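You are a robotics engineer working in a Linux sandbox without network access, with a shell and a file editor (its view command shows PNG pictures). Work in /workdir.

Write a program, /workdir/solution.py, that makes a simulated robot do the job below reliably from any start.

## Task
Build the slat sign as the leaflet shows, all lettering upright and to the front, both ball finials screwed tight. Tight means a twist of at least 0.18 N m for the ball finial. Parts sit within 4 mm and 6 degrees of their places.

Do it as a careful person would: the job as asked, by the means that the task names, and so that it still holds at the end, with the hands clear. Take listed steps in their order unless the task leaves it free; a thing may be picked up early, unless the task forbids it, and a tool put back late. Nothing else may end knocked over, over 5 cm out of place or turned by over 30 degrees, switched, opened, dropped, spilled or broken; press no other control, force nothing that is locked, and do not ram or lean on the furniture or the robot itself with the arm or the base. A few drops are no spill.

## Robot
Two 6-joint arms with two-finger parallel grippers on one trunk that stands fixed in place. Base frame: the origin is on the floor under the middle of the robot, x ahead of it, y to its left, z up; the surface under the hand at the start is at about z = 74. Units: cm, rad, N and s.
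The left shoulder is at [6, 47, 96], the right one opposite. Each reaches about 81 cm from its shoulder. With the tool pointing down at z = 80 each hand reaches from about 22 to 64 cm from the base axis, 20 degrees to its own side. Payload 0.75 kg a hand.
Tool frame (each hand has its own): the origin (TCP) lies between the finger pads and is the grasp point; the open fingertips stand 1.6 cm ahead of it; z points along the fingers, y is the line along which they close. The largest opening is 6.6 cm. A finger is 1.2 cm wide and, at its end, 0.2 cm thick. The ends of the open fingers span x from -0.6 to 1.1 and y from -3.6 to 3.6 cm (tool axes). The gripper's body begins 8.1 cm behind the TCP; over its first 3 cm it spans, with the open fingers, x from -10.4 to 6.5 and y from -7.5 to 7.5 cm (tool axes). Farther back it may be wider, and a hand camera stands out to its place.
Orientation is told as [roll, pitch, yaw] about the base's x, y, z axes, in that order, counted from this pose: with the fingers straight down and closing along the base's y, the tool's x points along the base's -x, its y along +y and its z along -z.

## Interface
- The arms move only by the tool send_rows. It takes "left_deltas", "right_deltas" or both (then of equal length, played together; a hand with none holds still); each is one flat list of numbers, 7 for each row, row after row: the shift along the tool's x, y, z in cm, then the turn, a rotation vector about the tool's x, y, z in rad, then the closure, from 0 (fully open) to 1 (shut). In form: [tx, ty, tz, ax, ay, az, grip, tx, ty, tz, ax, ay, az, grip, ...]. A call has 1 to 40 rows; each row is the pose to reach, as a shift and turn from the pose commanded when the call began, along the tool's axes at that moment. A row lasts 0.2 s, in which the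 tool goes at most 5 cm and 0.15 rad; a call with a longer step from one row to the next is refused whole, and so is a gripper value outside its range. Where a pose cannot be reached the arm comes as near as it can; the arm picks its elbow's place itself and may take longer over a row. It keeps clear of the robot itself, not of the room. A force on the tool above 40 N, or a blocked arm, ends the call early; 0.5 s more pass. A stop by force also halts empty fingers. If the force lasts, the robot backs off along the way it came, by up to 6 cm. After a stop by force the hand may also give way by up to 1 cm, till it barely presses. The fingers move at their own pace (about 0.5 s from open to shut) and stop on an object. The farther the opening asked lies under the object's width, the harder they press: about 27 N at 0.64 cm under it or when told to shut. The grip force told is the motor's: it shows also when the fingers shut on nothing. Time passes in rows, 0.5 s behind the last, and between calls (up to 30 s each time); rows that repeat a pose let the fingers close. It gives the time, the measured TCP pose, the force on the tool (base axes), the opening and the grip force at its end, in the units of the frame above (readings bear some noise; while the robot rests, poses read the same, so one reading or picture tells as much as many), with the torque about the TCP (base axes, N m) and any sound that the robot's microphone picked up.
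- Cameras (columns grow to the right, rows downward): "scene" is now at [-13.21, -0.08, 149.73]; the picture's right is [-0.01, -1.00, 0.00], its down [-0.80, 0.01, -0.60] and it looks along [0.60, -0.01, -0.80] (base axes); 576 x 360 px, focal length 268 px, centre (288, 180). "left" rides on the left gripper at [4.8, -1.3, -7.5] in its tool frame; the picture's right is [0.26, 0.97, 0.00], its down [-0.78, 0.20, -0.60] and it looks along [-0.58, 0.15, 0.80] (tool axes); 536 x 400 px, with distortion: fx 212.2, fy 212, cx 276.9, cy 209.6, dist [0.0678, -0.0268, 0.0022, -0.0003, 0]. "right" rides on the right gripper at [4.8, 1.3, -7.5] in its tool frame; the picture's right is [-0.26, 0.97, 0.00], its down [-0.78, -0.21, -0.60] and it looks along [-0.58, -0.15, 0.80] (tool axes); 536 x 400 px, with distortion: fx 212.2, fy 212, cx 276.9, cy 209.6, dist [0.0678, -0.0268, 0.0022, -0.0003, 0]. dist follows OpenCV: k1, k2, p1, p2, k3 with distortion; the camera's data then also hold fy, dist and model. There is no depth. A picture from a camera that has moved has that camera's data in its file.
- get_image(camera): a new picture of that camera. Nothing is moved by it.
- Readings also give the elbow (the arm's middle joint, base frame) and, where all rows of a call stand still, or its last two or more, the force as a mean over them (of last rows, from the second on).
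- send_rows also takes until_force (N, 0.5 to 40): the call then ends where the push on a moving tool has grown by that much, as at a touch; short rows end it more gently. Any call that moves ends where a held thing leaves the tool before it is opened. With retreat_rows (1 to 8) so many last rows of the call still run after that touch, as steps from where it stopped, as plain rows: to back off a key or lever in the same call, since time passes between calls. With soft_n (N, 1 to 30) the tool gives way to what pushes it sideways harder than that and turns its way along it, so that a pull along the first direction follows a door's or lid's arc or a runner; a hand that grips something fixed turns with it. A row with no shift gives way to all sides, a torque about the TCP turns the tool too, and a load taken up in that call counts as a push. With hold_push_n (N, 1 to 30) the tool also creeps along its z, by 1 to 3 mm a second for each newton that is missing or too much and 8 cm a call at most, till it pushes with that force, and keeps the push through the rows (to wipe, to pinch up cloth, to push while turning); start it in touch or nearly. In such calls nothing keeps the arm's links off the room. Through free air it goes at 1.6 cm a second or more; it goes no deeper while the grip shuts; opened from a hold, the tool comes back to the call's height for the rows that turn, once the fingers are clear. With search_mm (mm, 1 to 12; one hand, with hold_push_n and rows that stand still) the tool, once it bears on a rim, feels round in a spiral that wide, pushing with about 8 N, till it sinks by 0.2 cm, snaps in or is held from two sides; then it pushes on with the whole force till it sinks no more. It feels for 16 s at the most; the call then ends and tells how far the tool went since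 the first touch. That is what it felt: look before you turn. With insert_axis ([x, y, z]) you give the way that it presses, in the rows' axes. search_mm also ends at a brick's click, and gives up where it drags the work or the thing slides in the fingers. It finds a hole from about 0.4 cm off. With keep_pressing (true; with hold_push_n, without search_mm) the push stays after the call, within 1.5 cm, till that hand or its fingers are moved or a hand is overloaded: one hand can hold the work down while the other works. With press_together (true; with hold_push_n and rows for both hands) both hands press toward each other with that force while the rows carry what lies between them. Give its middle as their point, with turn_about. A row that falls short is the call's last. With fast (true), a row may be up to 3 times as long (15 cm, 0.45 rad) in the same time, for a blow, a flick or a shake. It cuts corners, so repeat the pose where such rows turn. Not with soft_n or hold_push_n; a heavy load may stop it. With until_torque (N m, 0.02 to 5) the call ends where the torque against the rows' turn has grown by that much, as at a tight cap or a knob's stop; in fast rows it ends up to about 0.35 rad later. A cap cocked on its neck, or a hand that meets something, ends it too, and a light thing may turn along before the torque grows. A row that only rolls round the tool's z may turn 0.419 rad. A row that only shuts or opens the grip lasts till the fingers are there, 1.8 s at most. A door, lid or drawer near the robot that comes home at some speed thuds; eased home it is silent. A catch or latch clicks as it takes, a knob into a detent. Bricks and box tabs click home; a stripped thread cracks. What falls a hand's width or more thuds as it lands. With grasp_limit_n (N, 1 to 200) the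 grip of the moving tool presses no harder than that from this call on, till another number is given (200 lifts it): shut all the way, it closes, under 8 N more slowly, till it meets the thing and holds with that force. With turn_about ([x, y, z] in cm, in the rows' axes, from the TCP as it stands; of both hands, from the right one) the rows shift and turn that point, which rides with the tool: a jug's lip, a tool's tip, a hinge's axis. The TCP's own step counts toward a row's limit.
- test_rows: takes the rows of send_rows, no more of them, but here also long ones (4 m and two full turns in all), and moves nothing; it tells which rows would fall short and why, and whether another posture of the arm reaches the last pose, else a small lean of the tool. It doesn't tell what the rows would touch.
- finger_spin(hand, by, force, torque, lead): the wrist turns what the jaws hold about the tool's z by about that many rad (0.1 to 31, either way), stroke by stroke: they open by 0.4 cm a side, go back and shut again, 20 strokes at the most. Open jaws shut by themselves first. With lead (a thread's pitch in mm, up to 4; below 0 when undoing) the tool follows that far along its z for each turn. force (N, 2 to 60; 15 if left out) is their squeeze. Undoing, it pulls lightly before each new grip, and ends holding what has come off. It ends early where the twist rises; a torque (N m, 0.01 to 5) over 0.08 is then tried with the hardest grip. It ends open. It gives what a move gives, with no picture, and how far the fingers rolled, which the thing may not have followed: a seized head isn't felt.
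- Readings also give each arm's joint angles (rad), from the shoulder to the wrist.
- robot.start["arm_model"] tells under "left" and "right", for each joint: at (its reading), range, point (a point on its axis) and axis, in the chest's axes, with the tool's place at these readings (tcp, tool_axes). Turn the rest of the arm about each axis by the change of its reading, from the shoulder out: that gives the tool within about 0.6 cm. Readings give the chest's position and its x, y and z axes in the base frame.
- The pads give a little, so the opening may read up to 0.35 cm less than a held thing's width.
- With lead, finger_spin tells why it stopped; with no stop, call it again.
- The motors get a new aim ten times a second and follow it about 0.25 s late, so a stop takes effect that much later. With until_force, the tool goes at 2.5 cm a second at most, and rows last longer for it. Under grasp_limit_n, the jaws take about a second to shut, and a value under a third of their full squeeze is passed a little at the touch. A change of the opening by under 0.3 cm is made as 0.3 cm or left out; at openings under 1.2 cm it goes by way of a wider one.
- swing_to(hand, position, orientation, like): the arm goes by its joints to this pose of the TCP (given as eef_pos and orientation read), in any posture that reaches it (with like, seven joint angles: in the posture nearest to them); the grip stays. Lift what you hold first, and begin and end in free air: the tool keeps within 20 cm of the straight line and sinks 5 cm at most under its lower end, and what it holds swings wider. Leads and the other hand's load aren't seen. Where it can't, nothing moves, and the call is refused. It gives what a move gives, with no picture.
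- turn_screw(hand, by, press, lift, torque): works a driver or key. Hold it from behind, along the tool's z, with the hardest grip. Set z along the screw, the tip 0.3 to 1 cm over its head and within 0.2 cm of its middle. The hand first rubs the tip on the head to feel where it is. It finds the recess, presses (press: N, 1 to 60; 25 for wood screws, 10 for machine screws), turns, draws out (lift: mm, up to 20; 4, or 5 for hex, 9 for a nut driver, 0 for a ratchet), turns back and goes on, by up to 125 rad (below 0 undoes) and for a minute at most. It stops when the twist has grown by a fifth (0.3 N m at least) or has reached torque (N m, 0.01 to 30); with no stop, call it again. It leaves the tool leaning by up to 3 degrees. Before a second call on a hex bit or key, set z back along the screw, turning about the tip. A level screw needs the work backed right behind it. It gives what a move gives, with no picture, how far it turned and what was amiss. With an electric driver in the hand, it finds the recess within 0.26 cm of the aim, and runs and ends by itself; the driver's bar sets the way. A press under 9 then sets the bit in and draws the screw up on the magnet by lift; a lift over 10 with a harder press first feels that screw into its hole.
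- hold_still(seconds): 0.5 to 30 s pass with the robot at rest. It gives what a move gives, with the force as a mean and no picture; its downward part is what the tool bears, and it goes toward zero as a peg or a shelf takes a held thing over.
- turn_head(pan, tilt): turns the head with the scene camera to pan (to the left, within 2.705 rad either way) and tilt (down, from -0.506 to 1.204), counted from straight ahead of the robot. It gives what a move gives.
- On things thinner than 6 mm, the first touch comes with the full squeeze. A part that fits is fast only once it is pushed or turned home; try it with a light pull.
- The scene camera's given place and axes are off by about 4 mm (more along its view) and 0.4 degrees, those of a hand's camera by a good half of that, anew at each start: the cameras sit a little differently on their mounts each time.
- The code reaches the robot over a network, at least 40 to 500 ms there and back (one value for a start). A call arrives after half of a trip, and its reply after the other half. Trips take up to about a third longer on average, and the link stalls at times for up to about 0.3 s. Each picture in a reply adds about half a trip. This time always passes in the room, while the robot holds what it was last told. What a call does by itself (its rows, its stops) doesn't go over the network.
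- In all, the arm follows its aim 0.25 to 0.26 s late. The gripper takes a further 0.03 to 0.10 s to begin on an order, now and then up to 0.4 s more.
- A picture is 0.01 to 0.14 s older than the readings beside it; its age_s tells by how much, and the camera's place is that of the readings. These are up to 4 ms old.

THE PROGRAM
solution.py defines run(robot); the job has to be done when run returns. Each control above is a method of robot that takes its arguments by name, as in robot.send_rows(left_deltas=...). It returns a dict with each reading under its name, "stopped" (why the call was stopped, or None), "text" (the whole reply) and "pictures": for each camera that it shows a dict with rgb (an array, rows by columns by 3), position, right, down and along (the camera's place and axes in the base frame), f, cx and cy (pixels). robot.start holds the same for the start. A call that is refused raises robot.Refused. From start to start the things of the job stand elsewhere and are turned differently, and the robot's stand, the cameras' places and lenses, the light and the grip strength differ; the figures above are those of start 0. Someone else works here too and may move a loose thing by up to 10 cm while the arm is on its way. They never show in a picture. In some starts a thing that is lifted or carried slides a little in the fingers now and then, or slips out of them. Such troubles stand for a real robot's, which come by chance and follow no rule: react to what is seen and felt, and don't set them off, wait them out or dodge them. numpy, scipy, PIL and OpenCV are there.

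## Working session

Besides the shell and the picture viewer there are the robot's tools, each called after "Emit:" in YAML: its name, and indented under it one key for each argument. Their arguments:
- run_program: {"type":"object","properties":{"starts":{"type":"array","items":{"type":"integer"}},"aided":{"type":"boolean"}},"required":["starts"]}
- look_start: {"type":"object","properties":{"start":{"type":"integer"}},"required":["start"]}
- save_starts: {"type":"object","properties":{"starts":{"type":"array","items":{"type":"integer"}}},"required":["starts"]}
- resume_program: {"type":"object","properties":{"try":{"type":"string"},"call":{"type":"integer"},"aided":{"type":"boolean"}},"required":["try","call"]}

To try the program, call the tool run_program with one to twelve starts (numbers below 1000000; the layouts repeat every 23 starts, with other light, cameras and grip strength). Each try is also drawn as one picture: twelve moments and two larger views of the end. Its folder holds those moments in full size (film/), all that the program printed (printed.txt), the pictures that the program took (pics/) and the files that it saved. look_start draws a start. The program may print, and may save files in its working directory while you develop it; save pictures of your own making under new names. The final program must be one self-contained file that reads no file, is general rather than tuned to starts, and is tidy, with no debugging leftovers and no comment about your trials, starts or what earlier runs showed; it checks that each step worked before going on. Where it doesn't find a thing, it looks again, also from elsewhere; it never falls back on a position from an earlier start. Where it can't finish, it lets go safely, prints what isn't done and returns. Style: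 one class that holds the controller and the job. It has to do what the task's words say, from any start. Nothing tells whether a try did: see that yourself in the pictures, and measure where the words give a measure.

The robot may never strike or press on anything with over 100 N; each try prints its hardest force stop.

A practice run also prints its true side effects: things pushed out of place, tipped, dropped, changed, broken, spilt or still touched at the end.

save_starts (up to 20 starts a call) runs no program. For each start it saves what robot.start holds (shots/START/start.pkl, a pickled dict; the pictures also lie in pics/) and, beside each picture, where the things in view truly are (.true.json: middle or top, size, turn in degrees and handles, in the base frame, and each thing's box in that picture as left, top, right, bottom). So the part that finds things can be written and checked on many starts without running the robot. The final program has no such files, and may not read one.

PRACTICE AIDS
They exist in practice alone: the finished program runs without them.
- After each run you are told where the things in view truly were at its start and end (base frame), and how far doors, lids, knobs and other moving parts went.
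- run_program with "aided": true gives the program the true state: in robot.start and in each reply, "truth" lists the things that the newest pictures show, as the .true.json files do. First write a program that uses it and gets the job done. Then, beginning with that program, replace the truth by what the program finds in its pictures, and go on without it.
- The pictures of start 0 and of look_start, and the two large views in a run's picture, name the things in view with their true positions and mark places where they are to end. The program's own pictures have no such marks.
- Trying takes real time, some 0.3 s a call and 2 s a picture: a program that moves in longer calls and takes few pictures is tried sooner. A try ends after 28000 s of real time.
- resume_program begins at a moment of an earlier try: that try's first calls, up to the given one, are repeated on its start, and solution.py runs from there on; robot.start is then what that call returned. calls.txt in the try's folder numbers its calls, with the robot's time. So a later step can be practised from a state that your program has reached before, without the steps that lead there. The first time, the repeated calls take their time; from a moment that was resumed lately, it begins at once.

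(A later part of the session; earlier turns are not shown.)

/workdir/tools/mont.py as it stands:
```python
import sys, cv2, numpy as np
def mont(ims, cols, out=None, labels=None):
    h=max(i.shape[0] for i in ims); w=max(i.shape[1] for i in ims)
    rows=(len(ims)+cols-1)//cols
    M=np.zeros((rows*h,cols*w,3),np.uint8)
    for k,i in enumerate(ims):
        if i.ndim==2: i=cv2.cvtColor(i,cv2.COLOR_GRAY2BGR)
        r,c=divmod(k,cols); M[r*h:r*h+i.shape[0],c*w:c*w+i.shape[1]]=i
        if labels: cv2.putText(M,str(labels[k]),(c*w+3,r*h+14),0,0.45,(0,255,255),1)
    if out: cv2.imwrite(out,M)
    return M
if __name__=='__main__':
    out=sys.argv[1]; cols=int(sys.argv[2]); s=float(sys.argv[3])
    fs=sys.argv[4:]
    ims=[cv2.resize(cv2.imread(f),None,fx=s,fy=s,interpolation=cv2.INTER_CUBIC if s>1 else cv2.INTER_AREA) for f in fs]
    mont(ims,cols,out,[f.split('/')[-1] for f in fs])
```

```bash
cd /workdir; cat src/30_vision.py src/45_look.py
```

```text
# ---------------------------------------------------------------------------------------------
# Pictures.

def view_of(picture, camera):
    """A picture with its camera. In `light`, blur does not shift the edges."""
    rgb = np.asarray(picture["rgb"], np.float32)
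    return SimpleNamespace(
        camera=camera, rgb=rgb, image=cv2.GaussianBlur(rgb, (0, 0), 0.6), oriented=None, tints=None,
        light=cv2.GaussianBlur((rgb / 100) ** 1.65, (0, 0), 0.6),
        size=np.array(rgb.shape[1::-1]), dist=np.array(picture.get("dist", np.zeros(5)), float),
        focal=np.array([picture["f"], picture.get("fy", picture["f"])]),
        centre=np.array([picture["cx"], picture["cy"]]) - 0.5)


def camera_pose(picture):
    axes = np.array([picture["right"], picture["down"], picture["along"]]).T
    return pose(picture["position"], Rotation.from_matrix(axes).as_matrix())


def project(view, points, camera=None):
    """The pixels of points in the base frame, and which of them lie in the picture."""
    local = apply(inv(view.camera.world if camera is None else camera), points)
    x, y = np.moveaxis(local[..., :2] / np.maximum(local[..., 2:], 1e-3), -1, 0)
    k1, k2, p1, p2, k3 = view.dist
    ahead = (local[..., 2] > 1) & (x * x + y * y < 2.8)
    r = np.minimum(x * x + y * y, 2.8)
    gain = 1 + r * (k1 + r * (k2 + r * k3))
    bent = np.stack([x * gain + 2 * p1 * x * y + p2 * (r + 2 * x * x),
                     y * gain + 2 * p2 * x * y + p1 * (r + 2 * y * y)], -1)
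    pixels = np.clip(bent * view.focal + view.centre, -3000, 3000)
    return pixels, ahead & (pixels > 3).all(-1) & (pixels < view.size - 4).all(-1)


def sample(image, pixels):
    table = np.asarray(pixels, np.float32).reshape(len(pixels), -1, 2)
    values = cv2.remap(image, table, None, cv2.INTER_LINEAR, borderMode=cv2.BORDER_REPLICATE)
    return values.reshape(pixels.shape[:-1] + image.shape[2:])


def hidden(eye, points, nodes):
    """Which points lie behind a solid of these nodes."""
    out = np.zeros(len(points), bool)
    for node in nodes:
        back = inv(node.world)
        start, form = apply(back, eye), node.shape
        rays = apply(back, points) - start
        share = np.clip(rays @ (form.middle - start) / (rays * rays).sum(1), 0, 1)
        near = ~out & (length(start + share[:, None] * rays - form.middle) < form.radius)
        if near.any():
            rate = rays[near] @ form.planes[:, :3].T
            gap = form.planes[:, :3] @ start + form.planes[:, 3] + 0.01
            cross = -gap / np.where(np.abs(rate) < 1e-9, 1e-9, rate)
            firsts = np.cumsum([0] + form.counts[:-1])
            enter = np.maximum.reduceat(np.where(rate <= -1e-9, cross, 0), firsts, 1)
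            leave = np.minimum.reduceat(np.where(rate > -1e-9, cross, 9), firsts, 1)
            reach = 1 - 0.03 / length(rays[near])[:, None]
            out[near] = ((enter > 0) & (enter < np.minimum(leave, reach))).any(1)
    return out


def marks_of(view, nodes, blockers):
    """The edge points of these nodes that should show in a view."""
    edges = np.concatenate([node.shape.edges for node in nodes])
    owner = np.repeat(np.arange(len(nodes)), [len(node.shape.edges) for node in nodes])
    worlds = np.array([node.world for node in nodes])[owner]
    turned = np.einsum("nab,nkb->nka", worlds[:, :3, :3], edges[:, :5])
    points, eye = turned[:, 0] + worlds[:, :3, 3], view.camera.world[:3, 3]
    facing = np.einsum("na,nfa->nf", unit(eye - points), turned[:, 2:4])
    smooth = edges[:, 5, 1] > 0
    pixels, shown = project(view, points)
    shown &= np.where(smooth, facing.prod(1) < 0, facing.max(1) > 0.03)
    shown[shown] = ~hidden(eye, points[shown], blockers)
    along, darker = (project(view, points + 0.01 * turned[:, k])[0] - pixels for k in (1, 4))
    normals = unit(along) @ np.array([[0.0, 1], [-1, 0]])
    weights = np.minimum(1, length(along) * 100 * edges[:, 5, 0] / 3)
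    weights *= np.where(smooth, 1, np.clip(np.abs(facing).min(1) / 0.2, 0.15, 1))
    totals = np.bincount(owner, weights * shown, len(nodes))
    variances = 0.6 ** 2 + (0.025 * view.focal[0] / length(points - eye)) ** 2
    variances *= (1 + totals / 60)[owner]
    fronts = edges[np.arange(len(edges)), 2 + np.abs(facing).argmax(1)]
    local = edges[:, 0] - edges[:, 5, 2:] * fronts
    return SimpleNamespace(
        nodes=nodes, owner=owner[shown], local=local[shown], normals=normals[shown],
        weights=weights[shown], totals=totals, trust=(weights / variances)[shown],
        dark=np.sign((darker * normals).sum(1).round(6))[shown])


def trace(view, marks):
    """The marks' pixels, and how these follow a small motion given in the base frame."""
    worlds = np.array([node.world for node in marks.nodes])[marks.owner]
    points = np.einsum("nab,nb->na", worlds[:, :3, :3], marks.local) + worlds[:, :3, 3]
    pixels = project(view, points + 0.01 * np.array([0 * X, X, Y, Z])[:, None])[0]
    slope = np.moveaxis(pixels[1:] - pixels[0], 0, -1) * 100
    return pixels[0], np.concatenate([slope, np.cross(points[:, None], slope)], -1)


def edges_near(view, pixels, marks, radius):
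    """How far along each mark's normal the likeliest edge lies, and its strength from 0 to 1."""
    steps = np.arange(-radius - 1, radius + 1.01, 0.5)
    line = pixels[:, None] + steps[:, None] * marks.normals[:, None]
    aside = marks.normals[:, None, ::-1] * (1, -1)
    profile = sum(sample(view.light, line + k * aside) for k in (-1, 0, 1)) / 3
    slope = profile[:, 2:] - profile[:, :-2]
    size = length(slope) * (slope.sum(2) * marks.dark[:, None] <= 0)
    mid, before, after = size[:, 1:-1], size[:, :-2], size[:, 2:]
    contrast = 60 * mid / (profile[:, 2:-2].mean(2) + 0.02) ** 0.7
    merit = np.where((mid >= before) & (mid > after), contrast / (contrast + 12), 0)
    best = (merit * np.exp(-0.7 * (steps[2:-2] / radius) ** 2)).argmax(1)
    pick = np.arange(len(best)), best
    bend = np.minimum(before[pick] + after[pick] - 2 * mid[pick], -1e-6)
    offsets = steps[2:-2][best] + 0.25 * np.clip((before[pick] - after[pick]) / bend, -1, 1)
    return offsets, np.clip((contrast[pick] - 2.5) / 7, 0, 1) * (merit[pick] > 0)


def oriented(view, blur):
    """Edge strength across each of 12 directions, spread by this many pixels."""
    if view.oriented is None:
        gx, gy = (cv2.Sobel(view.image, cv2.CV_32F, *d, scale=1 / 8) for d in ((1, 0), (0, 1)))
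        gain = 1 / (view.image.mean(2) / 100 + 0.1)
        xx, xy, yy = ((a * b).sum(2) * gain for a, b in ((gx, gx), (gx, gy), (gy, gy)))
        across = [np.maximum(c * c * xx + 2 * c * s * xy + s * s * yy, 0)
                  for c, s in ring(1, 24, start=0)[:12].astype(np.float32)]
        view.oriented = [a / (a + 60) * (a / (xx + yy + 1e-3)) ** 6 for a in across]
    width = 2 * int(5 * blur) + 1
    return [np.pad(cv2.GaussianBlur(m, (0, 0), blur) - 0.5 * cv2.blur(m, (width, width)), 1)
            for m in view.oriented]


def best_mixes(view, pixels, normals, modes, keep=4):
    """The likeliest mixes of the ways in which marks may be displaced, each of variance 1.

    The search begins on a coarse grid and narrows round its best points.
    """
    sizes = np.sqrt((modes ** 2).sum(1).mean(0)) + 1e-6
    bins = np.rint(np.arctan2(normals[:, 1], normals[:, 0]) * 12 / np.pi).astype(int) % 12
    step = 1.5
    while np.prod(2 * np.rint(3.3 * sizes / step) + 1) > 150000:
        step *= 1.5
    shifts = step * np.stack(grid(*(np.arange(-n, n + 1) for n in np.rint(3.3 * sizes / step))), 1)
    while True:
        shifts = shifts[length(shifts / sizes) < 4]
        mixes, maps = np.float32(shifts / sizes), oriented(view, 0.55 * step)
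        scores = np.zeros(len(mixes))
        for pixel, mode, k in zip(np.float32(pixels + 1.5), np.float32(modes), bins):
            u, v = (mode @ mixes.T + pixel[:, None]).astype(int)
            scores += maps[k][v.clip(0, view.size[1] + 1), u.clip(0, view.size[0] + 1)]
        scores = scores / len(pixels) - 0.003 / step * length(mixes) ** 2
        peaks, least = [], scores.max() - 0.4 * abs(scores.max())
        while len(peaks) < (keep if step < 2 else 25) and scores.max() >= least:
            peaks.append(shifts[scores.argmax()])
            scores[length(shifts - peaks[-1]) < 2.1 * step] = -np.inf
        if step < 2:
            return np.array(peaks) / sizes
        step /= 1.5
        around = np.stack(grid(*([-1, 0, 1] if size > step / 5 else [0] for size in sizes)), 1)
        shifts = (np.array(peaks)[:, None] + step * around).reshape(-1, len(sizes))


def likeness(tints, colour):
    """How well tints match a colour, from 0 to 1."""
    margins = np.minimum(tints - TINTS[colour][0], TINTS[colour][1] - tints) / (0.3, 0.08, 0.08)
    return np.clip(margins + 0.5, 0, 1).prod(-1)


def spots(colour, weight, xs, ys, zs):
    """Places on a thing that have a colour (its own if None), or with a weight below 0 have not."""
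    points = np.stack(grid(xs, ys, zs), 1)
    return [(point, colour, weight / len(points)) for point in points]


def probes_of(part, stance):
    """The coloured spots by which a part shows in a stance; if fallen, they follow its shape."""
    if stance[2, 2] > 0.99:
        return [(apply(stance, point), colour, weight) for point, colour, weight in part.probes]
    steps = 0.6 * np.arange(-24, 25)
    points = np.stack(grid(steps, steps, apply(stance, part.shape.middle)[2]), 1)
    depths = gaps(points, [SimpleNamespace(shape=part.shape, world=stance)])
    return [(point, part.probes[0][1], weight / chosen.sum())
            for chosen, weight in ((depths < -0.1, 1), (np.abs(depths - 1.3) < 0.3, -0.8))
            for point in points[chosen]]


def likely_places(view, probes, middle, reach, yaws, blockers):
    """The (match, x, y, yaw) at which the coloured spots of a thing on the table match a view best.

    A spot may be allowed several colours; each of them then counts up to its even share. What lies
    behind the blockers does not count, unless they are so low that the thing could rest on them.
    """
    cell = 0.4
    pad = int(max(length(point[:2]) for point, _, _ in probes) / cell) + 2
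    xs, ys = (m + cell * np.arange(-n - pad, n + pad + 1)
              for m, n in zip(middle, (np.array(reach) / cell).astype(int)))
    rows, columns = len(xs) - 2 * pad, len(ys) - 2 * pad
    levels, eye = {}, view.camera.world[:3, 3]
    for height in {point[2] for point, _, _ in probes}:
        points = np.stack(grid(xs, ys, TABLE + height), 1)
        pixels, shown = project(view, points)
        points += (eye - points) * max(5 - height, 0) / (eye[2] - TABLE - height)
        shown[shown] = ~hidden(eye, points[shown], blockers)
        tints = sample(view.tints, pixels.reshape(len(xs), len(ys), 2))
        levels[height] = np.where(shown.reshape(len(xs), -1, 1), tints, 9)
    total, most = np.zeros((len(yaws), rows, columns), np.float32), 0
    for colour in sorted({colour for _, colours, _ in probes for colour in colours}):
        own = [probe for probe in probes if colour in probe[1]]
        heights = {point[2] for point, _, _ in own}
        maps = {height: np.float32(likeness(levels[height], colour)) for height in heights}
        share = sum(max(weight, 0) / len(colours) for _, colours, weight in own)
        for sums, axes in zip(total, rot(np.outer(yaws, Z))):
            score = np.zeros_like(sums)
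            for point, _, weight in own:
                i, j = np.rint(axes @ point / cell)[:2].astype(int) + pad
                score += weight * maps[point[2]][i:i + rows, j:j + columns]
            sums += np.minimum(score, share)
        most += share
    best, out = total.max(0) / most, []
    for _ in range(8):
        i, j = np.unravel_index(best.argmax(), best.shape)
        out.append((best[i, j], xs[i + pad], ys[j + pad], yaws[total[:, i, j].argmax()]))
        best[max(i - 4, 0):i + 5, max(j - 4, 0):j + 5] = -1
    return out


def gaps(points, nodes):
    """About how far each point is from the nearest solid of these nodes; below 0 inside."""
    flat = points.reshape(-1, 3).astype(np.float32)
    out = np.full(len(flat), FAR, np.float32)
    for node in nodes:
        form, back = node.shape, inv(node.world).astype(np.float32)
        near = length(flat - apply(node.world, form.middle).astype(np.float32)) < form.radius + FAR
        if near.any():
            planes = form.planes.astype(np.float32) @ back
            heights = planes[:, :3] @ flat[near].T + planes[:, 3:]
            solids = np.split(heights, np.cumsum(form.counts[:-1]))
            out[near] = np.minimum(out[near], np.min([s.max(0) for s in solids], 0))
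    return out.reshape(points.shape[:-1])


def lineage(node):
    return [node] + lineage(node.parent) if node else []


def among(node, nodes):
    return any(node is other for other in nodes)


def index(node, nodes):
    return [node is other for other in nodes].index(True)


    # -------------------------------------------------------------------------------- looking

    def read(self, reply):
        """Takes over the readings of a reply."""
        self.reply = reply
        for arm in self.arms:
            axes = Rotation.from_euler("xyz", reply[arm.name + "_orientation"]).as_matrix() @ DOWN
            tool = pose(reply[arm.name + "_eef_pos"], axes)
            if arm.lens is None:
                picture = reply["pictures"][arm.name]
                arm.lens = arm.mount.rest = inv(tool) @ camera_pose(picture)
                arm.view, arm.shoulder = view_of(picture, arm.camera), arm.base.rest
            arm.width = reply[arm.name + "_grip_width"]
            arm.fingers[0].rest, arm.fingers[1].rest = shift(y=np.array([0.5, -0.5]) * arm.width)
            before, arm.q = arm.q, joints_for(arm.side, inv(arm.shoulder) @ tool)
            keep = np.exp(-length(arm.q - before) / 0.7)
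            arm.hand.rest = untwist(keep * twist(arm.hand.rest))
            self.loosen(arm.hand, WOBBLE * np.sqrt(1 - keep ** 2), keep)
        self.refresh()

    def picture(self, arm=None):
        """A new view from a hand's camera, or else from the head's, once the arms are at rest."""
        name = arm.name if arm else "scene"
        self.read(self.robot.hold_still(seconds=0.5))
        picture = self.robot.get_image(camera=name)["pictures"][name]
        if arm:
            self.put(arm.camera, np.eye(4), [0.01] * 3 + [0.0006] * 3, arm.mount)
        else:
            self.head.rest = camera_pose(picture)
        self.refresh()
        return view_of(picture, arm.camera if arm else self.scene)

    def blockers(self, *but):
        return self.things(but=[self.table, self.surroundings, *but])

    def tint(self, view):
        """Gives a view its colours, taken against the bare table's."""
        if view.tints is None:
            points = np.stack(grid(np.arange(20, 70, 1.5), np.arange(-50, 34, 1.5), TABLE), 1)
            pixels, shown = project(view, points)
            shown[shown] = ~hidden(view.camera.world[:3, 3], points[shown], self.blockers())
            pixels = pixels[shown] if shown.sum() > 20 else pixels
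            logs = np.log((view.image + 8) / (np.median(sample(view.image, pixels), 0) + 8))
            view.tints = np.float32(logs @ [[1 / 3, 1, 0], [1 / 3, -1, -1], [1 / 3, 0, 1]])

    def tints_at(self, view, frame, points):
        """The tints at those of these points of a frame that show; None if few do."""
        self.tint(view)
        points = apply(frame.world, points)
        pixels, shown = project(view, points)
        shown &= ~hidden(view.camera.world[:3, 3], points, self.blockers(frame))
        return sample(view.tints, pixels[shown]) if shown.sum() >= max(2, len(points) / 4) else None

    def motions(self, view, nodes):
        """The errors that bear on a view of these nodes, and how each node moves with them."""
        motions = np.array([self.motion(node) for node in nodes]) - self.motion(view.camera)
        used = np.flatnonzero((np.abs(motions).max((0, 1)) > 1e-9) & (self.cov.diagonal() > 0))
        return used, motions[:, :, used]

    def guesses(self, view, nodes):
        """A few sets of errors that lay the nodes' edges near those in the picture."""
        marks = marks_of(view, nodes, self.blockers())
        if marks.weights.sum() < 3:
            return []
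        used, motions = self.motions(view, nodes)
        pixels, rows = trace(view, marks)
        pick = np.searchsorted(np.cumsum(marks.weights), np.linspace(0.002, 0.998, 300)
                               * marks.weights.sum())
        variances, axes = np.linalg.eigh(self.cov[np.ix_(used, used)])
        scales = np.sqrt(variances.clip(1e-14))
        moves = rows[pick] @ motions[marks.owner[pick]] @ (axes * scales)
        ways = np.linalg.eigh(np.tensordot(moves, moves, ((0, 1), (0, 1))))[1][:, :-7:-1]
        mixes = best_mixes(view, pixels[pick], marks.normals[pick], moves @ ways)
        return [self.cov[:, used] @ (axes / scales) @ ways @ mix for mix in mixes]

    def fit(self, view, nodes, errors, radii=(4, 3, 2.5, 2, 1.5)):
        """Refines errors till the nodes' edges lie on the picture's. Nothing is taken over yet."""
        self.refresh(errors)
        marks = marks_of(view, nodes, self.blockers())
        if not len(marks.owner):
            return None
        shown = marks.totals
        used, motions = self.motions(view, nodes)
        cov, motions = self.cov[np.ix_(used, used)], motions[marks.owner]
        for radius in radii:
            pixels, rows = trace(view, marks)
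            rows = np.einsum("nk,nka,nam->nm", marks.normals, rows, motions, optimize=True)
            miss, strength = edges_near(view, pixels, marks, radius)
            goal = miss + rows @ errors[used]
            for _ in range(4):
                trust = marks.trust * strength / (1 + (miss / (0.45 * radius)) ** 2) ** 2
                gain = rows.T @ (rows * trust[:, None])
                pull = np.linalg.solve(np.eye(len(used)) + gain @ cov, rows.T @ (goal * trust))
                miss = goal - rows @ (cov @ pull)
            errors = self.cov[:, used] @ pull
            self.refresh(errors)
        agreed = np.bincount(marks.owner, marks.weights * strength * np.exp(-(miss / 0.9) ** 2),
                             len(nodes))
        surprise = pull @ cov @ pull
        return SimpleNamespace(errors=errors, used=used, gain=gain, pull=pull, surprise=surprise,
                               shown=shown, shares=agreed / (shown + 2),
                               merit=(agreed.sum() - 0.15 * surprise) / (shown.sum() + 5))

    def best_fit(self, view, nodes):
        fits = [self.fit(view, nodes, errors) for errors in self.guesses(view, nodes)]
        self.refresh()
        return max(filter(None, fits), key=lambda fit: fit.merit, default=None)

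    def in_hand(self, part):
        """Tells whether a held part, where it is taken to be, lies between the pads."""
        return gaps(apply(part.parent.parent.world, np.outer([0, 0.5, 1], TIP)), [part]).min() < 0.3

    def suspect(self, view, nodes, fit, frames, part=None):
        """Tries whether these (frame, sigma) are far off, and loosens them if that fits better.

        A part in a hand is sought by itself, and if it fits poorly, also turned between the pads.
        """
        cov, self.cov = self.cov, np.zeros_like(self.cov)
        for frame, sigma in frames:
            self.loosen(frame, sigma)
        extra, starts, fits = self.cov, [0 * fit.errors], [fit]
        if part:
            pivots = [0, -0.25, 0.25, -0.5, 0.5] if fit.shares[index(part, nodes)] < 0.55 else [0]
            starts = fit.errors + np.outer(pivots, np.eye(len(cov))[part.parent.slot[4]])
        for start in starts:
            self.refresh(start)
            self.cov = extra if part else cov + extra
            guesses = self.guesses(view, [part] if part else nodes)
            self.cov = cov + extra
            for errors in guesses:
                other = self.fit(view, nodes, start + errors)
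                if other and (not part or self.in_hand(part)):
                    fits.append(other)
        bold, self.cov = max(fits, key=lambda fit: fit.merit), cov
        clearly = np.maximum(fit.shares + np.maximum(4 / (fit.shown + 2), 0.07), 0.55)
        if bold.merit > fit.merit + 0.01 and (bold.shares > clearly).any():
            print('   suspect', [f.name for f, _ in frames], fit.shown.astype(int), fit.shares, bold.shares, [(bold.errors - fit.errors)[f.slot] for f, _ in frames]) #D
            self.cov[bold.used, bold.used] += (1.5 * extra.diagonal()[bold.used] * bold.pull) ** 2
            fit = self.fit(view, nodes, bold.errors, (2, 1.5)) or fit
        self.refresh()
        return fit

    def wary_fit(self, view, nodes):
        """The best fit, also if a part slid in a hand, a thing was nudged or an arm strayed."""
        fit = self.best_fit(view, nodes)
        for arm in self.arms:
            if fit and among(arm.held, nodes) and fit.shares[index(arm.held, nodes)] < 0.85:
                fit = self.suspect(view, nodes, fit, [(arm.grasp, SLIDE + arm.hold.roll)], arm.held)
        if fit and (fit.shares[fit.shown > 20] < 0.75).any():
            roots = [node for node in self.parts + self.racks if node.parent is None
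                     and any(among(node, lineage(other)) for other in nodes)]
            fit = self.suspect(view, nodes, fit, [(arm.hand, 3 * WOBBLE) for arm in self.arms]
                               + [(root, NUDGE) for root in roots])
        return fit

    def observe(self, view, nodes, search=True, least=0.42):
        """Corrects all frames by what a view shows of these nodes; returns those it confirms."""
        nodes = [node for node in nodes if among(node, self.things())]
        if not nodes:
            return []
        fit = self.wary_fit(view, nodes) if search else self.fit(view, nodes, 0 * self.cov[0])
        self.shares = fit and (round(float(fit.surprise)), fit.shares, fit.shown.astype(int)) #D
        if fit and fit.surprise < 60:
            nodes = [n for n, shown, share in zip(nodes, fit.shown, fit.shares)
                     if shown > 3.5 and share > least]
            fit = nodes and self.fit(view, nodes, fit.errors, (2, 1.5))
            if fit:
                across = self.cov[:, fit.used]
                self.cov = self.cov - across @ np.linalg.solve(
                    np.eye(len(fit.used)) + fit.gain @ across[fit.used], fit.gain @ across.T)
                self.cov = (self.cov + self.cov.T) / 2
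                self.refresh(fit.errors, commit=True)
                return nodes
        self.refresh()
        return []

    def attitudes(self, thing, fallen):
        """Yields the stances in which a thing is sought, each with a range of yaws."""
        for stance in thing.stances if fallen else thing.stances[:1]:
            if among(thing, self.finials) and abs(stance[2, 2]) > 0.99:
                yield stance, np.zeros(1)
            elif stance[2, 2] > 0.99 or among(thing, self.slats):
                yield stance, np.arange(-90, 90, 3) * DEG + yaw_of(thing.world)
            else:
                yield from ((stance, yaws) for yaws in np.arange(0, 360, 3).reshape(6, -1) * DEG)

    def candidates(self, view, thing, reach, fallen):
        """Yields (match, pose, whether it lies on something) where a thing's colours show."""
        self.tint(view)
        members = [thing] + self.children(thing)
        middle = apply(thing.world, thing.shape.middle)[:2]
        area = (middle, (reach, reach)) if reach else ((52, -6), (32, 42))
        others, blockers = self.obstacles(self.surroundings, *members), self.blockers(*members)
        twins = [other for other in others if other.name == thing.name]
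        for stance, yaws in self.attitudes(thing, fallen):
            probes = [(apply(inv(thing.world) @ member.world, point).round(2),
                       (colour,) if colour else member.colour, weight)
                      for member in members for point, colour, weight
                      in probes_of(member, stance if member is thing else np.eye(4))]
            kept = 0
            for match, x, y, yaw in likely_places(view, probes, *area, yaws, blockers):
                place = upright(x, y, TABLE, yaw) @ stance
                points, radii = apply(place, thing.shape.balls[:, :3]), thing.shape.balls[:, 3]
                raised = (gaps(points, others) < radii / 2).any()
                taken = (gaps(points, twins) < 1).mean() > 0.7 if fallen else raised
                foreign = not reach and gaps(place[:3, 3], [self.surroundings]) < 0
                if match > (0.35 if fallen else 0.2) and kept < 3 and not taken and not foreign:
                    kept += 1
                    yield match, shift(z=0.7 * raised) @ place, raised

    def find(self, view, thing, reach=None, fallen=False):
        """Searches a view for a thing on the table: all over, or this far round its last place."""
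        outlined = [member for member in [thing] + self.children(thing) if len(member.shape.edges)]
        before, cov, options = vars(thing).copy(), self.cov, []
        for match, place, raised in list(self.candidates(view, thing, reach, fallen)):
            self.cov = np.zeros_like(cov)
            self.lay(thing, place, 0.9, raised)
            fit = self.best_fit(view, outlined)
            if fit:
                self.refresh(fit.errors)
                options.append((match + fit.merit - 0.1 * raised, thing.world, raised))
                if fallen: print('   option', match, fit.merit, raised, twist(thing.world)) #D
        self.cov = cov.copy()
        if options:
            _, place, raised = max(options, key=lambda option: option[0])
            self.lay(thing, place, 4, raised)
            if self.observe(view, outlined, search=False):
                return True
        vars(thing).update(before)
        self.cov = cov
        self.refresh()
        return False

    def lay(self, thing, place, sigma, raised=False):
        """Takes a thing to rest near this place: on the table, or on whatever lies there."""
        if not raised:
            stance = thing.stances[(thing.stances[:, 2, :3] @ place[2, :3]).argmax()]
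            floor = place @ inv(stance)
            place = upright(*floor[:2, 3], TABLE, yaw_of(floor)) @ stance
        self.put(thing, place, [0, 0, 0, 0.001, 0.0005, 0])
        spin = 0 if among(thing, self.finials) and place[2, 2] > 0.99 else sigma / 12
        self.unsettle(thing, [sigma, sigma, 0.01 + 0.6 * raised, 0.1 * raised, 0.1 * raised, spin])
        thing.known = True
        self.refresh()

    def read_label(self, view):
        """Turns the foot's frame so that the label is at its front, if a long side shows well."""
        foot = self.foot
        sight = unit(apply(inv(foot.world), view.camera.world[:3, 3]) - 1.8 * Z)
        middle, ends = (
            self.tints_at(view, foot, np.stack(grid(xs, 4.3 * np.sign(sight[1]), [1.4, 2.2]), 1))
            for xs in (np.linspace(-6, 6, 13), [-10, -9, 9, 10]))
        if not self.label_seen and abs(sight[1]) > 0.3 and middle is not None and ends is not None:
            brighter = np.median(middle[:, 0]) - np.median(ends[:, 0])
            self.label_seen = not 0.15 < brighter < 0.35
            if self.label_seen and (brighter > 0.25) == (sight[1] > 0):
                self.hang(foot, None, foot.world @ turn(Z, np.pi))

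    def name_colours(self, view, parts, colours):
        """Tells coloured parts apart, and lists them in the order of these colours."""
        points = [point for point, _, weight in parts[0].probes if weight > 0]
        tints = [self.tints_at(view, part, points) for part in parts]
        if any(tint is None for tint in tints):
            return False
        matches = np.array([[likeness(tint, colour).mean() for tint in tints]
                            for colour in colours])
        rows, order = linear_sum_assignment(matches, maximize=True)
        if np.sort(matches[rows, order])[1] < 0.4:
            return False
        parts[:] = [parts[i] for i in order]
        for part, colour in zip(parts, colours):
            part.colour, part.name = (colour,), f"{colour} {part.name}"
        return True

    def look(self, arm, nodes):
        """Takes a picture with a hand's camera; returns those of these nodes that it confirms."""
        return self.observe(self.picture(arm), nodes)
```

```bash
cd /workdir; grep -v '^ *$' runs/058_start139/dbg.txt | cut -c1-220 | grep -v "^plan" | head -60; grep -c "^plan" runs/058_start139/dbg.txt; ls runs/058_start139 | head -30; cat tools/lib.py | head -80
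```

```text
   suspect ['hand', 'hand', 'foot', 'cross rail', 'finial', 'post rack', 'slat rack', 'spacer rack', 'star rack'] [ 11   0 145 223 144 126  99 115 109   0   0   0   0   0  38   0   0   0] [0.59 0.   0.85 0.54 0.83 0.91 0
== checkpoint survey call 25 cpu 16
# 29 near cross rail 11 (0, array([0.67]), array([188]))
# 32 near cross rail 4.5 (1, array([0.79]), array([188]))
take cross rail right short [ 0.03 -0.01 -0.08] width 2.41 29.4
# 39 held 2.34 [ 0.23 -0.01  1.41  0.    0.    0.  ] (2, array([0.79]), array([117]))
set cross rail [ 32. -40.  74. -90.] [ 31.83 -39.93  74.   -89.68]
# 52 near finial 11 (0, array([0.67]), array([25]))
# 55 near finial 4.5 (1, array([0.91]), array([28]))
take finial right short [0.14 0.26 0.  ] width 2.56 28.6
# 62 held 2.56 [ 0.23  0.    0.07 -0.02  0.02  0.  ] (2, array([0.75]), array([38]))
set finial [ 32. -22.  74.  30.] [ 31.78 -22.16  74.    30.47]
# 71 TROUBLE no hand can take the finial
== checkpoint trouble71 call 71 cpu 24
   option 0.789 0.204 False [80.84  2.44 74.    0.    0.    0.  ]
   option 0.725 0.338 True [72.11  3.54 75.85  1.48 -0.   -0.02]
   option 0.652 0.237 False [80.34  3.57 75.3   1.49  0.58  0.58]
   option 0.725 0.237 True [73.45  4.04 76.5   1.33  0.88  0.92]
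   option 0.702 0.258 True [73.64 -0.64 76.8   0.36  2.04  2.03]
   option 0.674 0.286 True [71.98  0.29 76.07  0.04 -2.17 -2.24]
   option 0.684 0.263 True [74.08  2.53 75.97  1.28 -1.11 -1.1 ]
   option 0.727 0.333 True [72.16  3.54 75.87  1.49 -0.12 -0.12]
   option 0.833 0.22 False [79.82  2.96 77.2   3.14 -0.   -0.  ]
   option 0.7 0.227 False [72.63  1.9  77.2  -3.14  0.   -0.  ]
   option 0.725 0.27 True [72.51  4.31 75.4   1.27  0.01  0.  ]
   option 0.7 0.324 False [77.12  3.46 74.78  1.27  0.08  0.11]
   option 0.653 0.243 False [79.2   3.7  74.78  1.21  0.48  0.65]
   option 0.725 0.262 True [71.28  2.82 75.39  1.14  0.73  0.97]
   option 0.701 0.253 True [71.3   0.55 75.41  0.33  1.63  2.3 ]
   option 0.675 0.374 True [73.38 -0.82 75.96  0.12 -1.85 -2.46]
   option 0.65 -0.058 False [75.32  0.07 74.78  0.56 -1.49 -2.01]
   option 0.681 0.236 True [74.    2.59 75.42  1.07 -0.91 -1.19]
   option 0.728 0.367 True [73.44  3.15 75.91  1.25 -0.1  -0.14]
   option 0.7 0.268 False [78.65  3.17 74.78  1.26 -0.26 -0.35]
   option 0.875 0.193 False [80.8   3.7  76.68  2.3   0.11  0.05]
   option 0.75 0.323 False [72.86  3.78 76.68  2.3   0.08  0.04]
   option 0.725 0.198 False [77.53  3.86 76.68  2.3   0.2   0.09]
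   option 0.9 0.113 False [79.92  0.79 76.68  1.82  1.59  0.71]
   option 0.752 0.306 False [71.56  2.66 76.68  1.6   1.88  0.84]
   option 0.7 0.129 False [72.49  2.76 76.68  2.    1.29  0.57]
   option 0.875 0.24 False [80.7   0.82 76.68  0.43  2.73  1.21]
   option 0.732 0.305 True [72.    1.62 77.57  0.56  2.7   1.22]
   option 0.875 0.254 False [80.98  0.76 76.68  0.01 -2.87 -1.28]
   option 0.704 0.238 False [72.65  1.44 76.68  0.01  2.87  1.28]
   option 0.725 0.254 True [73.49  2.63 77.38  1.87 -1.5  -0.65]
   option 0.725 0.279 False [78.73  1.74 76.68  1.43 -2.07 -0.92]
   option 0.85 0.205 False [80.98  3.66 76.68  2.28 -0.35 -0.16]
   option 0.75 0.262 True [72.96  3.89 77.53  2.24 -0.35 -0.14]
   option 0.725 0.208 False [76.29  4.5  76.68  2.3  -0.2  -0.09]
   option 0.8 0.158 False [81.47  2.47 74.    0.    0.    0.  ]
   option 0.6 0.204 False [78.31  2.48 74.    0.    0.    0.  ]
   option 0.502 0.322 False [72.65  2.99 74.   -0.    0.    0.  ]
   option 0.724 0.251 True [72.1   3.51 75.88  1.5   0.05  0.04]
   option 0.652 0.217 False [78.6   3.76 75.3   1.49  0.58  0.58]
   option 0.728 0.286 True [71.57  3.25 75.85  1.13  1.32  1.34]
   option 0.694 0.297 True [70.71  0.2  76.33  0.9   1.66  1.57]
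   option 0.675 0.282 True [72.61  0.17 76.04  0.02 -2.18 -2.24]
   option 0.694 0.314 True [74.39  3.5  76.05  1.34 -0.93 -0.94]
   option 0.725 0.334 True [73.8   3.24 76.25  1.48 -0.24 -0.26]
   option 0.833 0.301 False [81.14  2.09 77.2   3.14  0.   -0.  ]
2
calls.txt
cp_fail.pkl
cp_survey.pkl
cp_trouble100.pkl
cp_trouble127.pkl
cp_trouble145.pkl
cp_trouble165.pkl
cp_trouble185.pkl
cp_trouble71.pkl
dbg.txt
film
film.png
log.pkl
pics
printed.txt
solution.py
v0000.jpg
v0005.jpg
v0008.jpg
v0011.jpg
v0014.jpg
v0018.jpg
v0021.jpg
v0024.jpg
v0029.jpg
v0032.jpg
v0039.jpg
v0042.jpg
v0048.jpg
v0052.jpg
import sys,pickle,json,glob,time,os; sys.path.insert(0,'/workdir/tools')
from mont import mont
exec(compile(''.join(open(f).read() for f in sorted(glob.glob('/workdir/src/*.py'))),'solution','exec'))
np.set_printoptions(precision=2,suppress=True,linewidth=200)
def survey(s):
    return pickle.load(open(glob.glob(f'/workdir/runs/00[89]_start{s}')[0]+'/log.pkl','rb'))
def truthpose(t): return upright(t['centre'][0],t['centre'][1],t['foot_top_z'][0],t['yaw']*DEG)
class Replay:
    Refused=KeyError
    def n(s): return 0
    def __init__(s,start): s.start=start; s.pic=None
    def get_image(s,camera): return {'pictures':{camera:s.pic}}
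def overlay(b,v,nodes,s=2,crop=None,flip=False,col=(255,255,0)):
    im=cv2.resize(v.rgb[:,:,::-1].astype(np.uint8),None,fx=s,fy=s,interpolation=cv2.INTER_CUBIC)
    nodes=[n for n in nodes if len(n.shape.edges) and all(l.known for l in lineage(n))]
    m=marks_of(v,nodes,b.blockers())
    if len(m.owner):
        for p in trace(v,m)[0]: cv2.circle(im,tuple((((p+.5)*s-.5)*16).astype(int)),6,col,-1,cv2.LINE_AA,4)
    if crop is not None:
        x0,y0,x1,y1=[int(c*s) for c in crop]; im=im[max(y0,0):y1,max(x0,0):x1]
    return im[::-1,::-1].copy() if flip else im
def wire(b,v,nodes,im,s=1,col=(0,255,0)):
    for n in nodes:
        P=n.shape.points
        for k in range(0,len(P)-7,8):
            B=apply(n.world,P[k:k+8])
            for i,j in [(0,1),(0,2),(0,4),(1,3),(1,5),(2,3),(2,6),(3,7),(4,5),(4,6),(5,7),(6,7)]:
                px,ok=project(v,np.linspace(B[i],B[j],30))
                for a,c,o in zip(px,px[1:],ok&np.roll(ok,-1)):
                    if o: cv2.line(im,tuple((((a+.5)*s-.5)*16).astype(int)),tuple((((c+.5)*s-.5)*16).astype(int)),col,1,cv2.LINE_AA,4)
    return im
def from_survey(s):
    L=survey(s); st=dict(L[0]['last']); s0=pickle.load(open('/workdir/shots/0/start.pkl','rb'))
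    R=Replay(s0); b=SignBuilder(R); b.read(L[0]['last']); R.pic=L[0]['pic']
    return b,b.picture(),L[0]['reply']['truth']

def topview(b,title='',sc=3.0,extra=()):
    im=np.full((int(72*sc),int(104*sc),3),255,np.uint8)
    P=lambda p:np.c_[(50-p[:,1])*sc,(84-p[:,0])*sc].astype(np.int32)
    for sd in(1,-1): cv2.circle(im,tuple(P(np.array([[6,47*sd]]))[0]),int(55*sc),(220,220,220))
    cv2.line(im,*map(tuple,P(np.array([[18.5,60],[18.5,-60]]))),(0,0,0))
    for n in b.things(but=[b.table,b.nodes[index(b.table,b.nodes)+1],b.surroundings,*b.left.body,*b.right.body]):
        col={'foot':(0,60,140),'cross rail':(0,160,220),'finial':(255,0,255)}.get(n.name,(120,120,120))
        cv2.polylines(im,[cv2.convexHull(P(apply(n.world,n.shape.points)))],True,col,1,cv2.LINE_AA)
    cv2.line(im,*map(tuple,P(apply(b.foot.world,[[-7,-4.3,0],[7,-4.3,0]]))),(0,0,255),2)
    for T in extra: cv2.polylines(im,[cv2.convexHull(P(apply(T,b.foot.shape.points)))],True,(0,180,0),1,cv2.LINE_AA); cv2.line(im,*map(tuple,P(apply(T,[[-7,-4.3,0],[7,-4.3,0]]))),(0,100,0),1)
    cv2.putText(im,str(title),(2,12),0,.45,(0,0,0)); return im
def layout(k):
    K=pickle.load(open('/workdir/tmp/layouts.pkl','rb'))[k]
    b=SignBuilder(Replay(pickle.load(open('/workdir/shots/0/start.pkl','rb'))))
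    for name,T in K.items():
        n=b.finials[int(name[1])] if name in('f0','f1') else getattr(b,name,None)
        if n is not None and T is not None and np.ndim(T)==2 and T[2,3]>1: b.lay(n,T,.5)
    for a in b.arms: a.q=b.posture(a,pose((24,52*a.side,107),DOWN))
    b.surroundings.shape=surroundings_shape(b.slat_rack.world[1,3]+11); b.refresh(); return b,K["s"]
def tile(ims,c):
    ims=ims+[np.full_like(ims[0],255)]*(-len(ims)%c); return np.vstack([np.hstack(ims[i:i+c]) for i in range(0,len(ims),c)])
def xyt(T): return np.r_[T[:3,3],yaw_of(T)/DEG]
def load(run,tag):
    n,d=pickle.load(open(glob.glob(f'/workdir/runs/{run}*')[0]+f'/cp_{tag}.pkl','rb'))
    b=SignBuilder(Replay(pickle.load(open('/workdir/shots/0/start.pkl','rb')))); views=[a.view for a in b.arms]; b.__dict__.update(d)
    for a,v in zip(b.arms,views): v.camera=a.camera; a.view=v
    return b
import zlib
_B=[None]
def snaps(run): return {s['call']:s for s in pickle.load(open(f'/workdir/snaps/{run}.pkl','rb')) if s['pic']}
def restore(s):
    if _B[0] is None: _B[0]=SignBuilder(Replay(pickle.load(open('/workdir/shots/0/start.pkl','rb'))))
    b=_B[0]; N=b.nodes; g=lambda i:None if i is None else N[i]
    for n,(name,rest,p,known,col) in zip(N,s['state']): n.name,n.rest,n.parent,n.known,n.colour=name,rest.copy(),g(p),known,col
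    k=6*len(s['state']); b.cov=np.frombuffer(zlib.decompress(s['cov'])).reshape(k,k).copy()
    for a,(q,o,w,h,lens) in zip(b.arms,s['arms']): a.q,a.offsets,a.width,a.held,a.lens=q.copy(),o.copy(),w,g(h),lens
    for k,v in s['lists'].items(): setattr(b,k,[N[i] for i in v])
    b.refresh(); p,=s['pic'].values()
    return b,view_of({**p,'rgb':cv2.imdecode(p['rgb'],1)},N[s['cam']]),[N[i] for i in s['nodes']]
_load=load
def load(run,tag):
    b=_load(run,tag); fix(b); return b
def fix(b):
    f=SignBuilder(Replay(pickle.load(open('/workdir/shots/0/start.pkl','rb'))))
```

```bash
cd /workdir; python tools/mont.py tmp/m.png 2 0.8 runs/058_start139/v0005.jpg runs/058_start139/v0008.jpg runs/058_start139/v0011.jpg runs/058_start139/v0014.jpg; ls runs/058_start139/pics | head; cat tmp/sv.py; cat tools/harness.py
```

```text
000_left.json
000_left.png
000_right.json
000_right.png
000_scene.json
000_scene.png
006_scene.json
006_scene.png
010_left.json
010_left.png
"""replay surveys offline: sv.py RUN..."""
import sys; sys.path.insert(0,'/workdir/tools')
from lib import *
import lib,builtins,re
class Rep:
    Refused=KeyError
    def __init__(s,L): s.L=L; s.start=dec(L[0][2]); s.i=0
    def n(s): return s.i
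def views(b,L):
    """the survey's views, from the log"""
    for i,(name,kw,r) in enumerate(L[1:],1):
        if name=='get_image':
            R=b.robot; R.hold_still=lambda seconds,r=L[i-1][2]: r; R.get_image=lambda camera,r=r: dec(r); R.i=i
            yield b.picture({'scene':None,'left':b.left,'right':b.right}[kw['camera']])
            if i>=b.last: return
        elif name!='hold_still' and not isinstance(r,str): b.read(r)
def replay(run,verbose=False):
    L=logof(run); last=pickle.load(open(f'/workdir/runs/{run}/cp_survey.pkl','rb'))[0]; L=L[:last+1]
    b=SignBuilder(Rep(L)); b.last=last; b.anchor=lambda *a:None; b.robot.turn_head=lambda **k:L[[n for n,_,_ in L].index('turn_head')][2]
    b.lookouts=lambda: views(b,L[[n for n,_,_ in L].index('turn_head'):])
    inner=b.find; cands=b.candidates; b.notes=[]
    def find(view,thing,*a):
        m=[]
        def c(*x):
            for o in cands(*x): m.append((round(o[0],2),o[1][:2,3].round().tolist())); yield o
        b.candidates=c
        ok=inner(view,thing,*a); b.notes.append((thing.name,view.camera.name,ok,m,b.shares if ok else None,thing.world[:2,3].round(1).tolist()))
        if verbose: builtins.print(*b.notes[-1])
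        return ok
    b.find=find
    b.survey(); return b
if __name__=='__main__':
    for run in sys.argv[1:]: builtins.print(run); replay(run,True)
import pickle, time, traceback, os, glob
np.set_printoptions(precision=2, suppress=True, linewidth=200)
import builtins
def print(*a):
    with open('dbg.txt','a') as f: builtins.print(*[round(float(x),3) if isinstance(x,(float,np.floating)) else x for x in a],file=f)
class Recorder:
    def __init__(s, robot):
        s.robot=robot; s.start=robot.start; s.Refused=robot.Refused; s.log=[('start',{},robot.start)]; s.truth={}; s.base=0
    def __getattr__(s, name):
        f=getattr(s.robot,name)
        def call(**kw):
            try: r=f(**kw)
            except s.Refused as e:
                s.log.append((name,kw,'REFUSED '+str(e))); print('#',s.n(),name,'REFUSED',e); raise
            c=dict(r)
            if r.get('pictures'): c['pictures']={k:{**p,'rgb':cv2.imencode('.png',np.asarray(p['rgb']))[1]} for k,p in r['pictures'].items()}
            s.log.append((name,kw,c))
            if r.get('truth'): s.truth=r['truth']
            if r.get('stopped'): print('#',s.n(),name,'STOPPED',r['stopped'])
            extra=[l for l in r.get('text','').split('\n') if l and 'allow a turn' not in l and not l.startswith(('clock','left_','right_','chest','head pan','taken','stops so far','stopped in'))]
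            if extra: print('#',s.n(),name,' | '.join(extra)[:400])
            return r
        return call
    def n(s): return s.base+len(s.log)-1
def state(b):
    d={k:v for k,v in b.__dict__.items() if k not in('robot','view','reply') and not callable(v)}
    for a in b.arms: a.view.light=a.view.rgb=a.view.image=a.view.oriented=a.view.tints=None
    return d
def save(b,tag):
    pickle.dump((b.robot.n(),state(b)),open(f'cp_{tag}.pkl','wb')); print('== checkpoint',tag,'call',b.robot.n(),'cpu',round(time.process_time()))
def load(robot,run,tag):
    n,d=pickle.load(open(f'/workdir/runs/{run}/cp_{tag}.pkl','rb'))
    b=SignBuilder(SimpleNamespace(start=pickle.load(open('/workdir/shots/0/start.pkl','rb'))))
    views=[a.view for a in b.arms]; fresh=b.nodes; b.__dict__.update(d); b.robot=robot; robot.base=n
    for a,v in zip(b.arms,views):
        if a.view is None: a.view=v; v.camera=a.camera
    for old,new in zip(b.nodes,fresh):
        if old.name=="other kits": old.shape=surroundings_shape(b.slat_rack.world[1,3]+11); continue
        old.shape=new.shape; old.probes=new.probes; old.colour=old.colour or new.colour
        for k,v in new.__dict__.items():
            if k in('holds','stances') or not hasattr(old,k): setattr(old,k,v)
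    b.racks=[b.post_rack,b.slat_rack,b.spacer_rack,b.star_rack]
    if 'part' not in d: b.part=b.foot
    for a in b.arms: a.hold=getattr(a,'hold',None)
    return b
def trace_views(b):
    """Saves an overlay of each hand picture after the fit."""
    inner=b.observe
    def observe(view,nodes,search=True,**kw):
        out=inner(view,nodes,search,**kw); s=2
        im=cv2.resize(view.rgb[:,:,::-1].astype(np.uint8),None,fx=s,fy=s,interpolation=cv2.INTER_CUBIC)
        nodes=[n for n in nodes if len(n.shape.edges) and among(n,b.things())]
        m=marks_of(view,nodes,b.blockers()) if nodes else None
        if m is not None and len(m.owner):
            for p,o in zip(trace(view,m)[0],m.owner): cv2.circle(im,tuple((((p+.5)*s-.5)*16).astype(int)),6,(255,255,0) if among(nodes[o],out) else (255,0,255),-1,cv2.LINE_AA,4)
        cv2.imwrite(f'v{b.robot.n():04d}.jpg',im,[cv2.IMWRITE_JPEG_QUALITY,88])
        return out
    b.observe=observe
def run(robot):
    r=robot if getattr(robot,'replay',False) is True else Recorder(robot); t0=time.process_time()
    try: main(r)
    except Exception: print(traceback.format_exc()[-1200:]); builtins.print(traceback.format_exc()[-200:])
    finally:
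        print('calls',r.n(),'cpu',round(time.process_time()-t0))
        if r is not robot: pickle.dump(r.log,open('log.pkl','wb'))
def tru(robot,name,k=0):
    t=[t for t in robot.truth if t['name']==name] if robot.truth else []
    return (t[k]['centre'],t[k].get('yaw')) if len(t)>k else None
def xyt(T): return np.r_[T[:3,3],yaw_of(T)/DEG]
def upto(b,n):
    inner=b.steps
    b.steps=lambda: itertools.islice(inner(),n)
    b.assemble()
def doubt(self, node, seen_from=None):
    rows = np.linalg.solve(screws(node.world), self.motion(node) - self.motion(seen_from))
    return np.sqrt(np.abs(np.diag(rows @ self.cov @ rows.T)))
```

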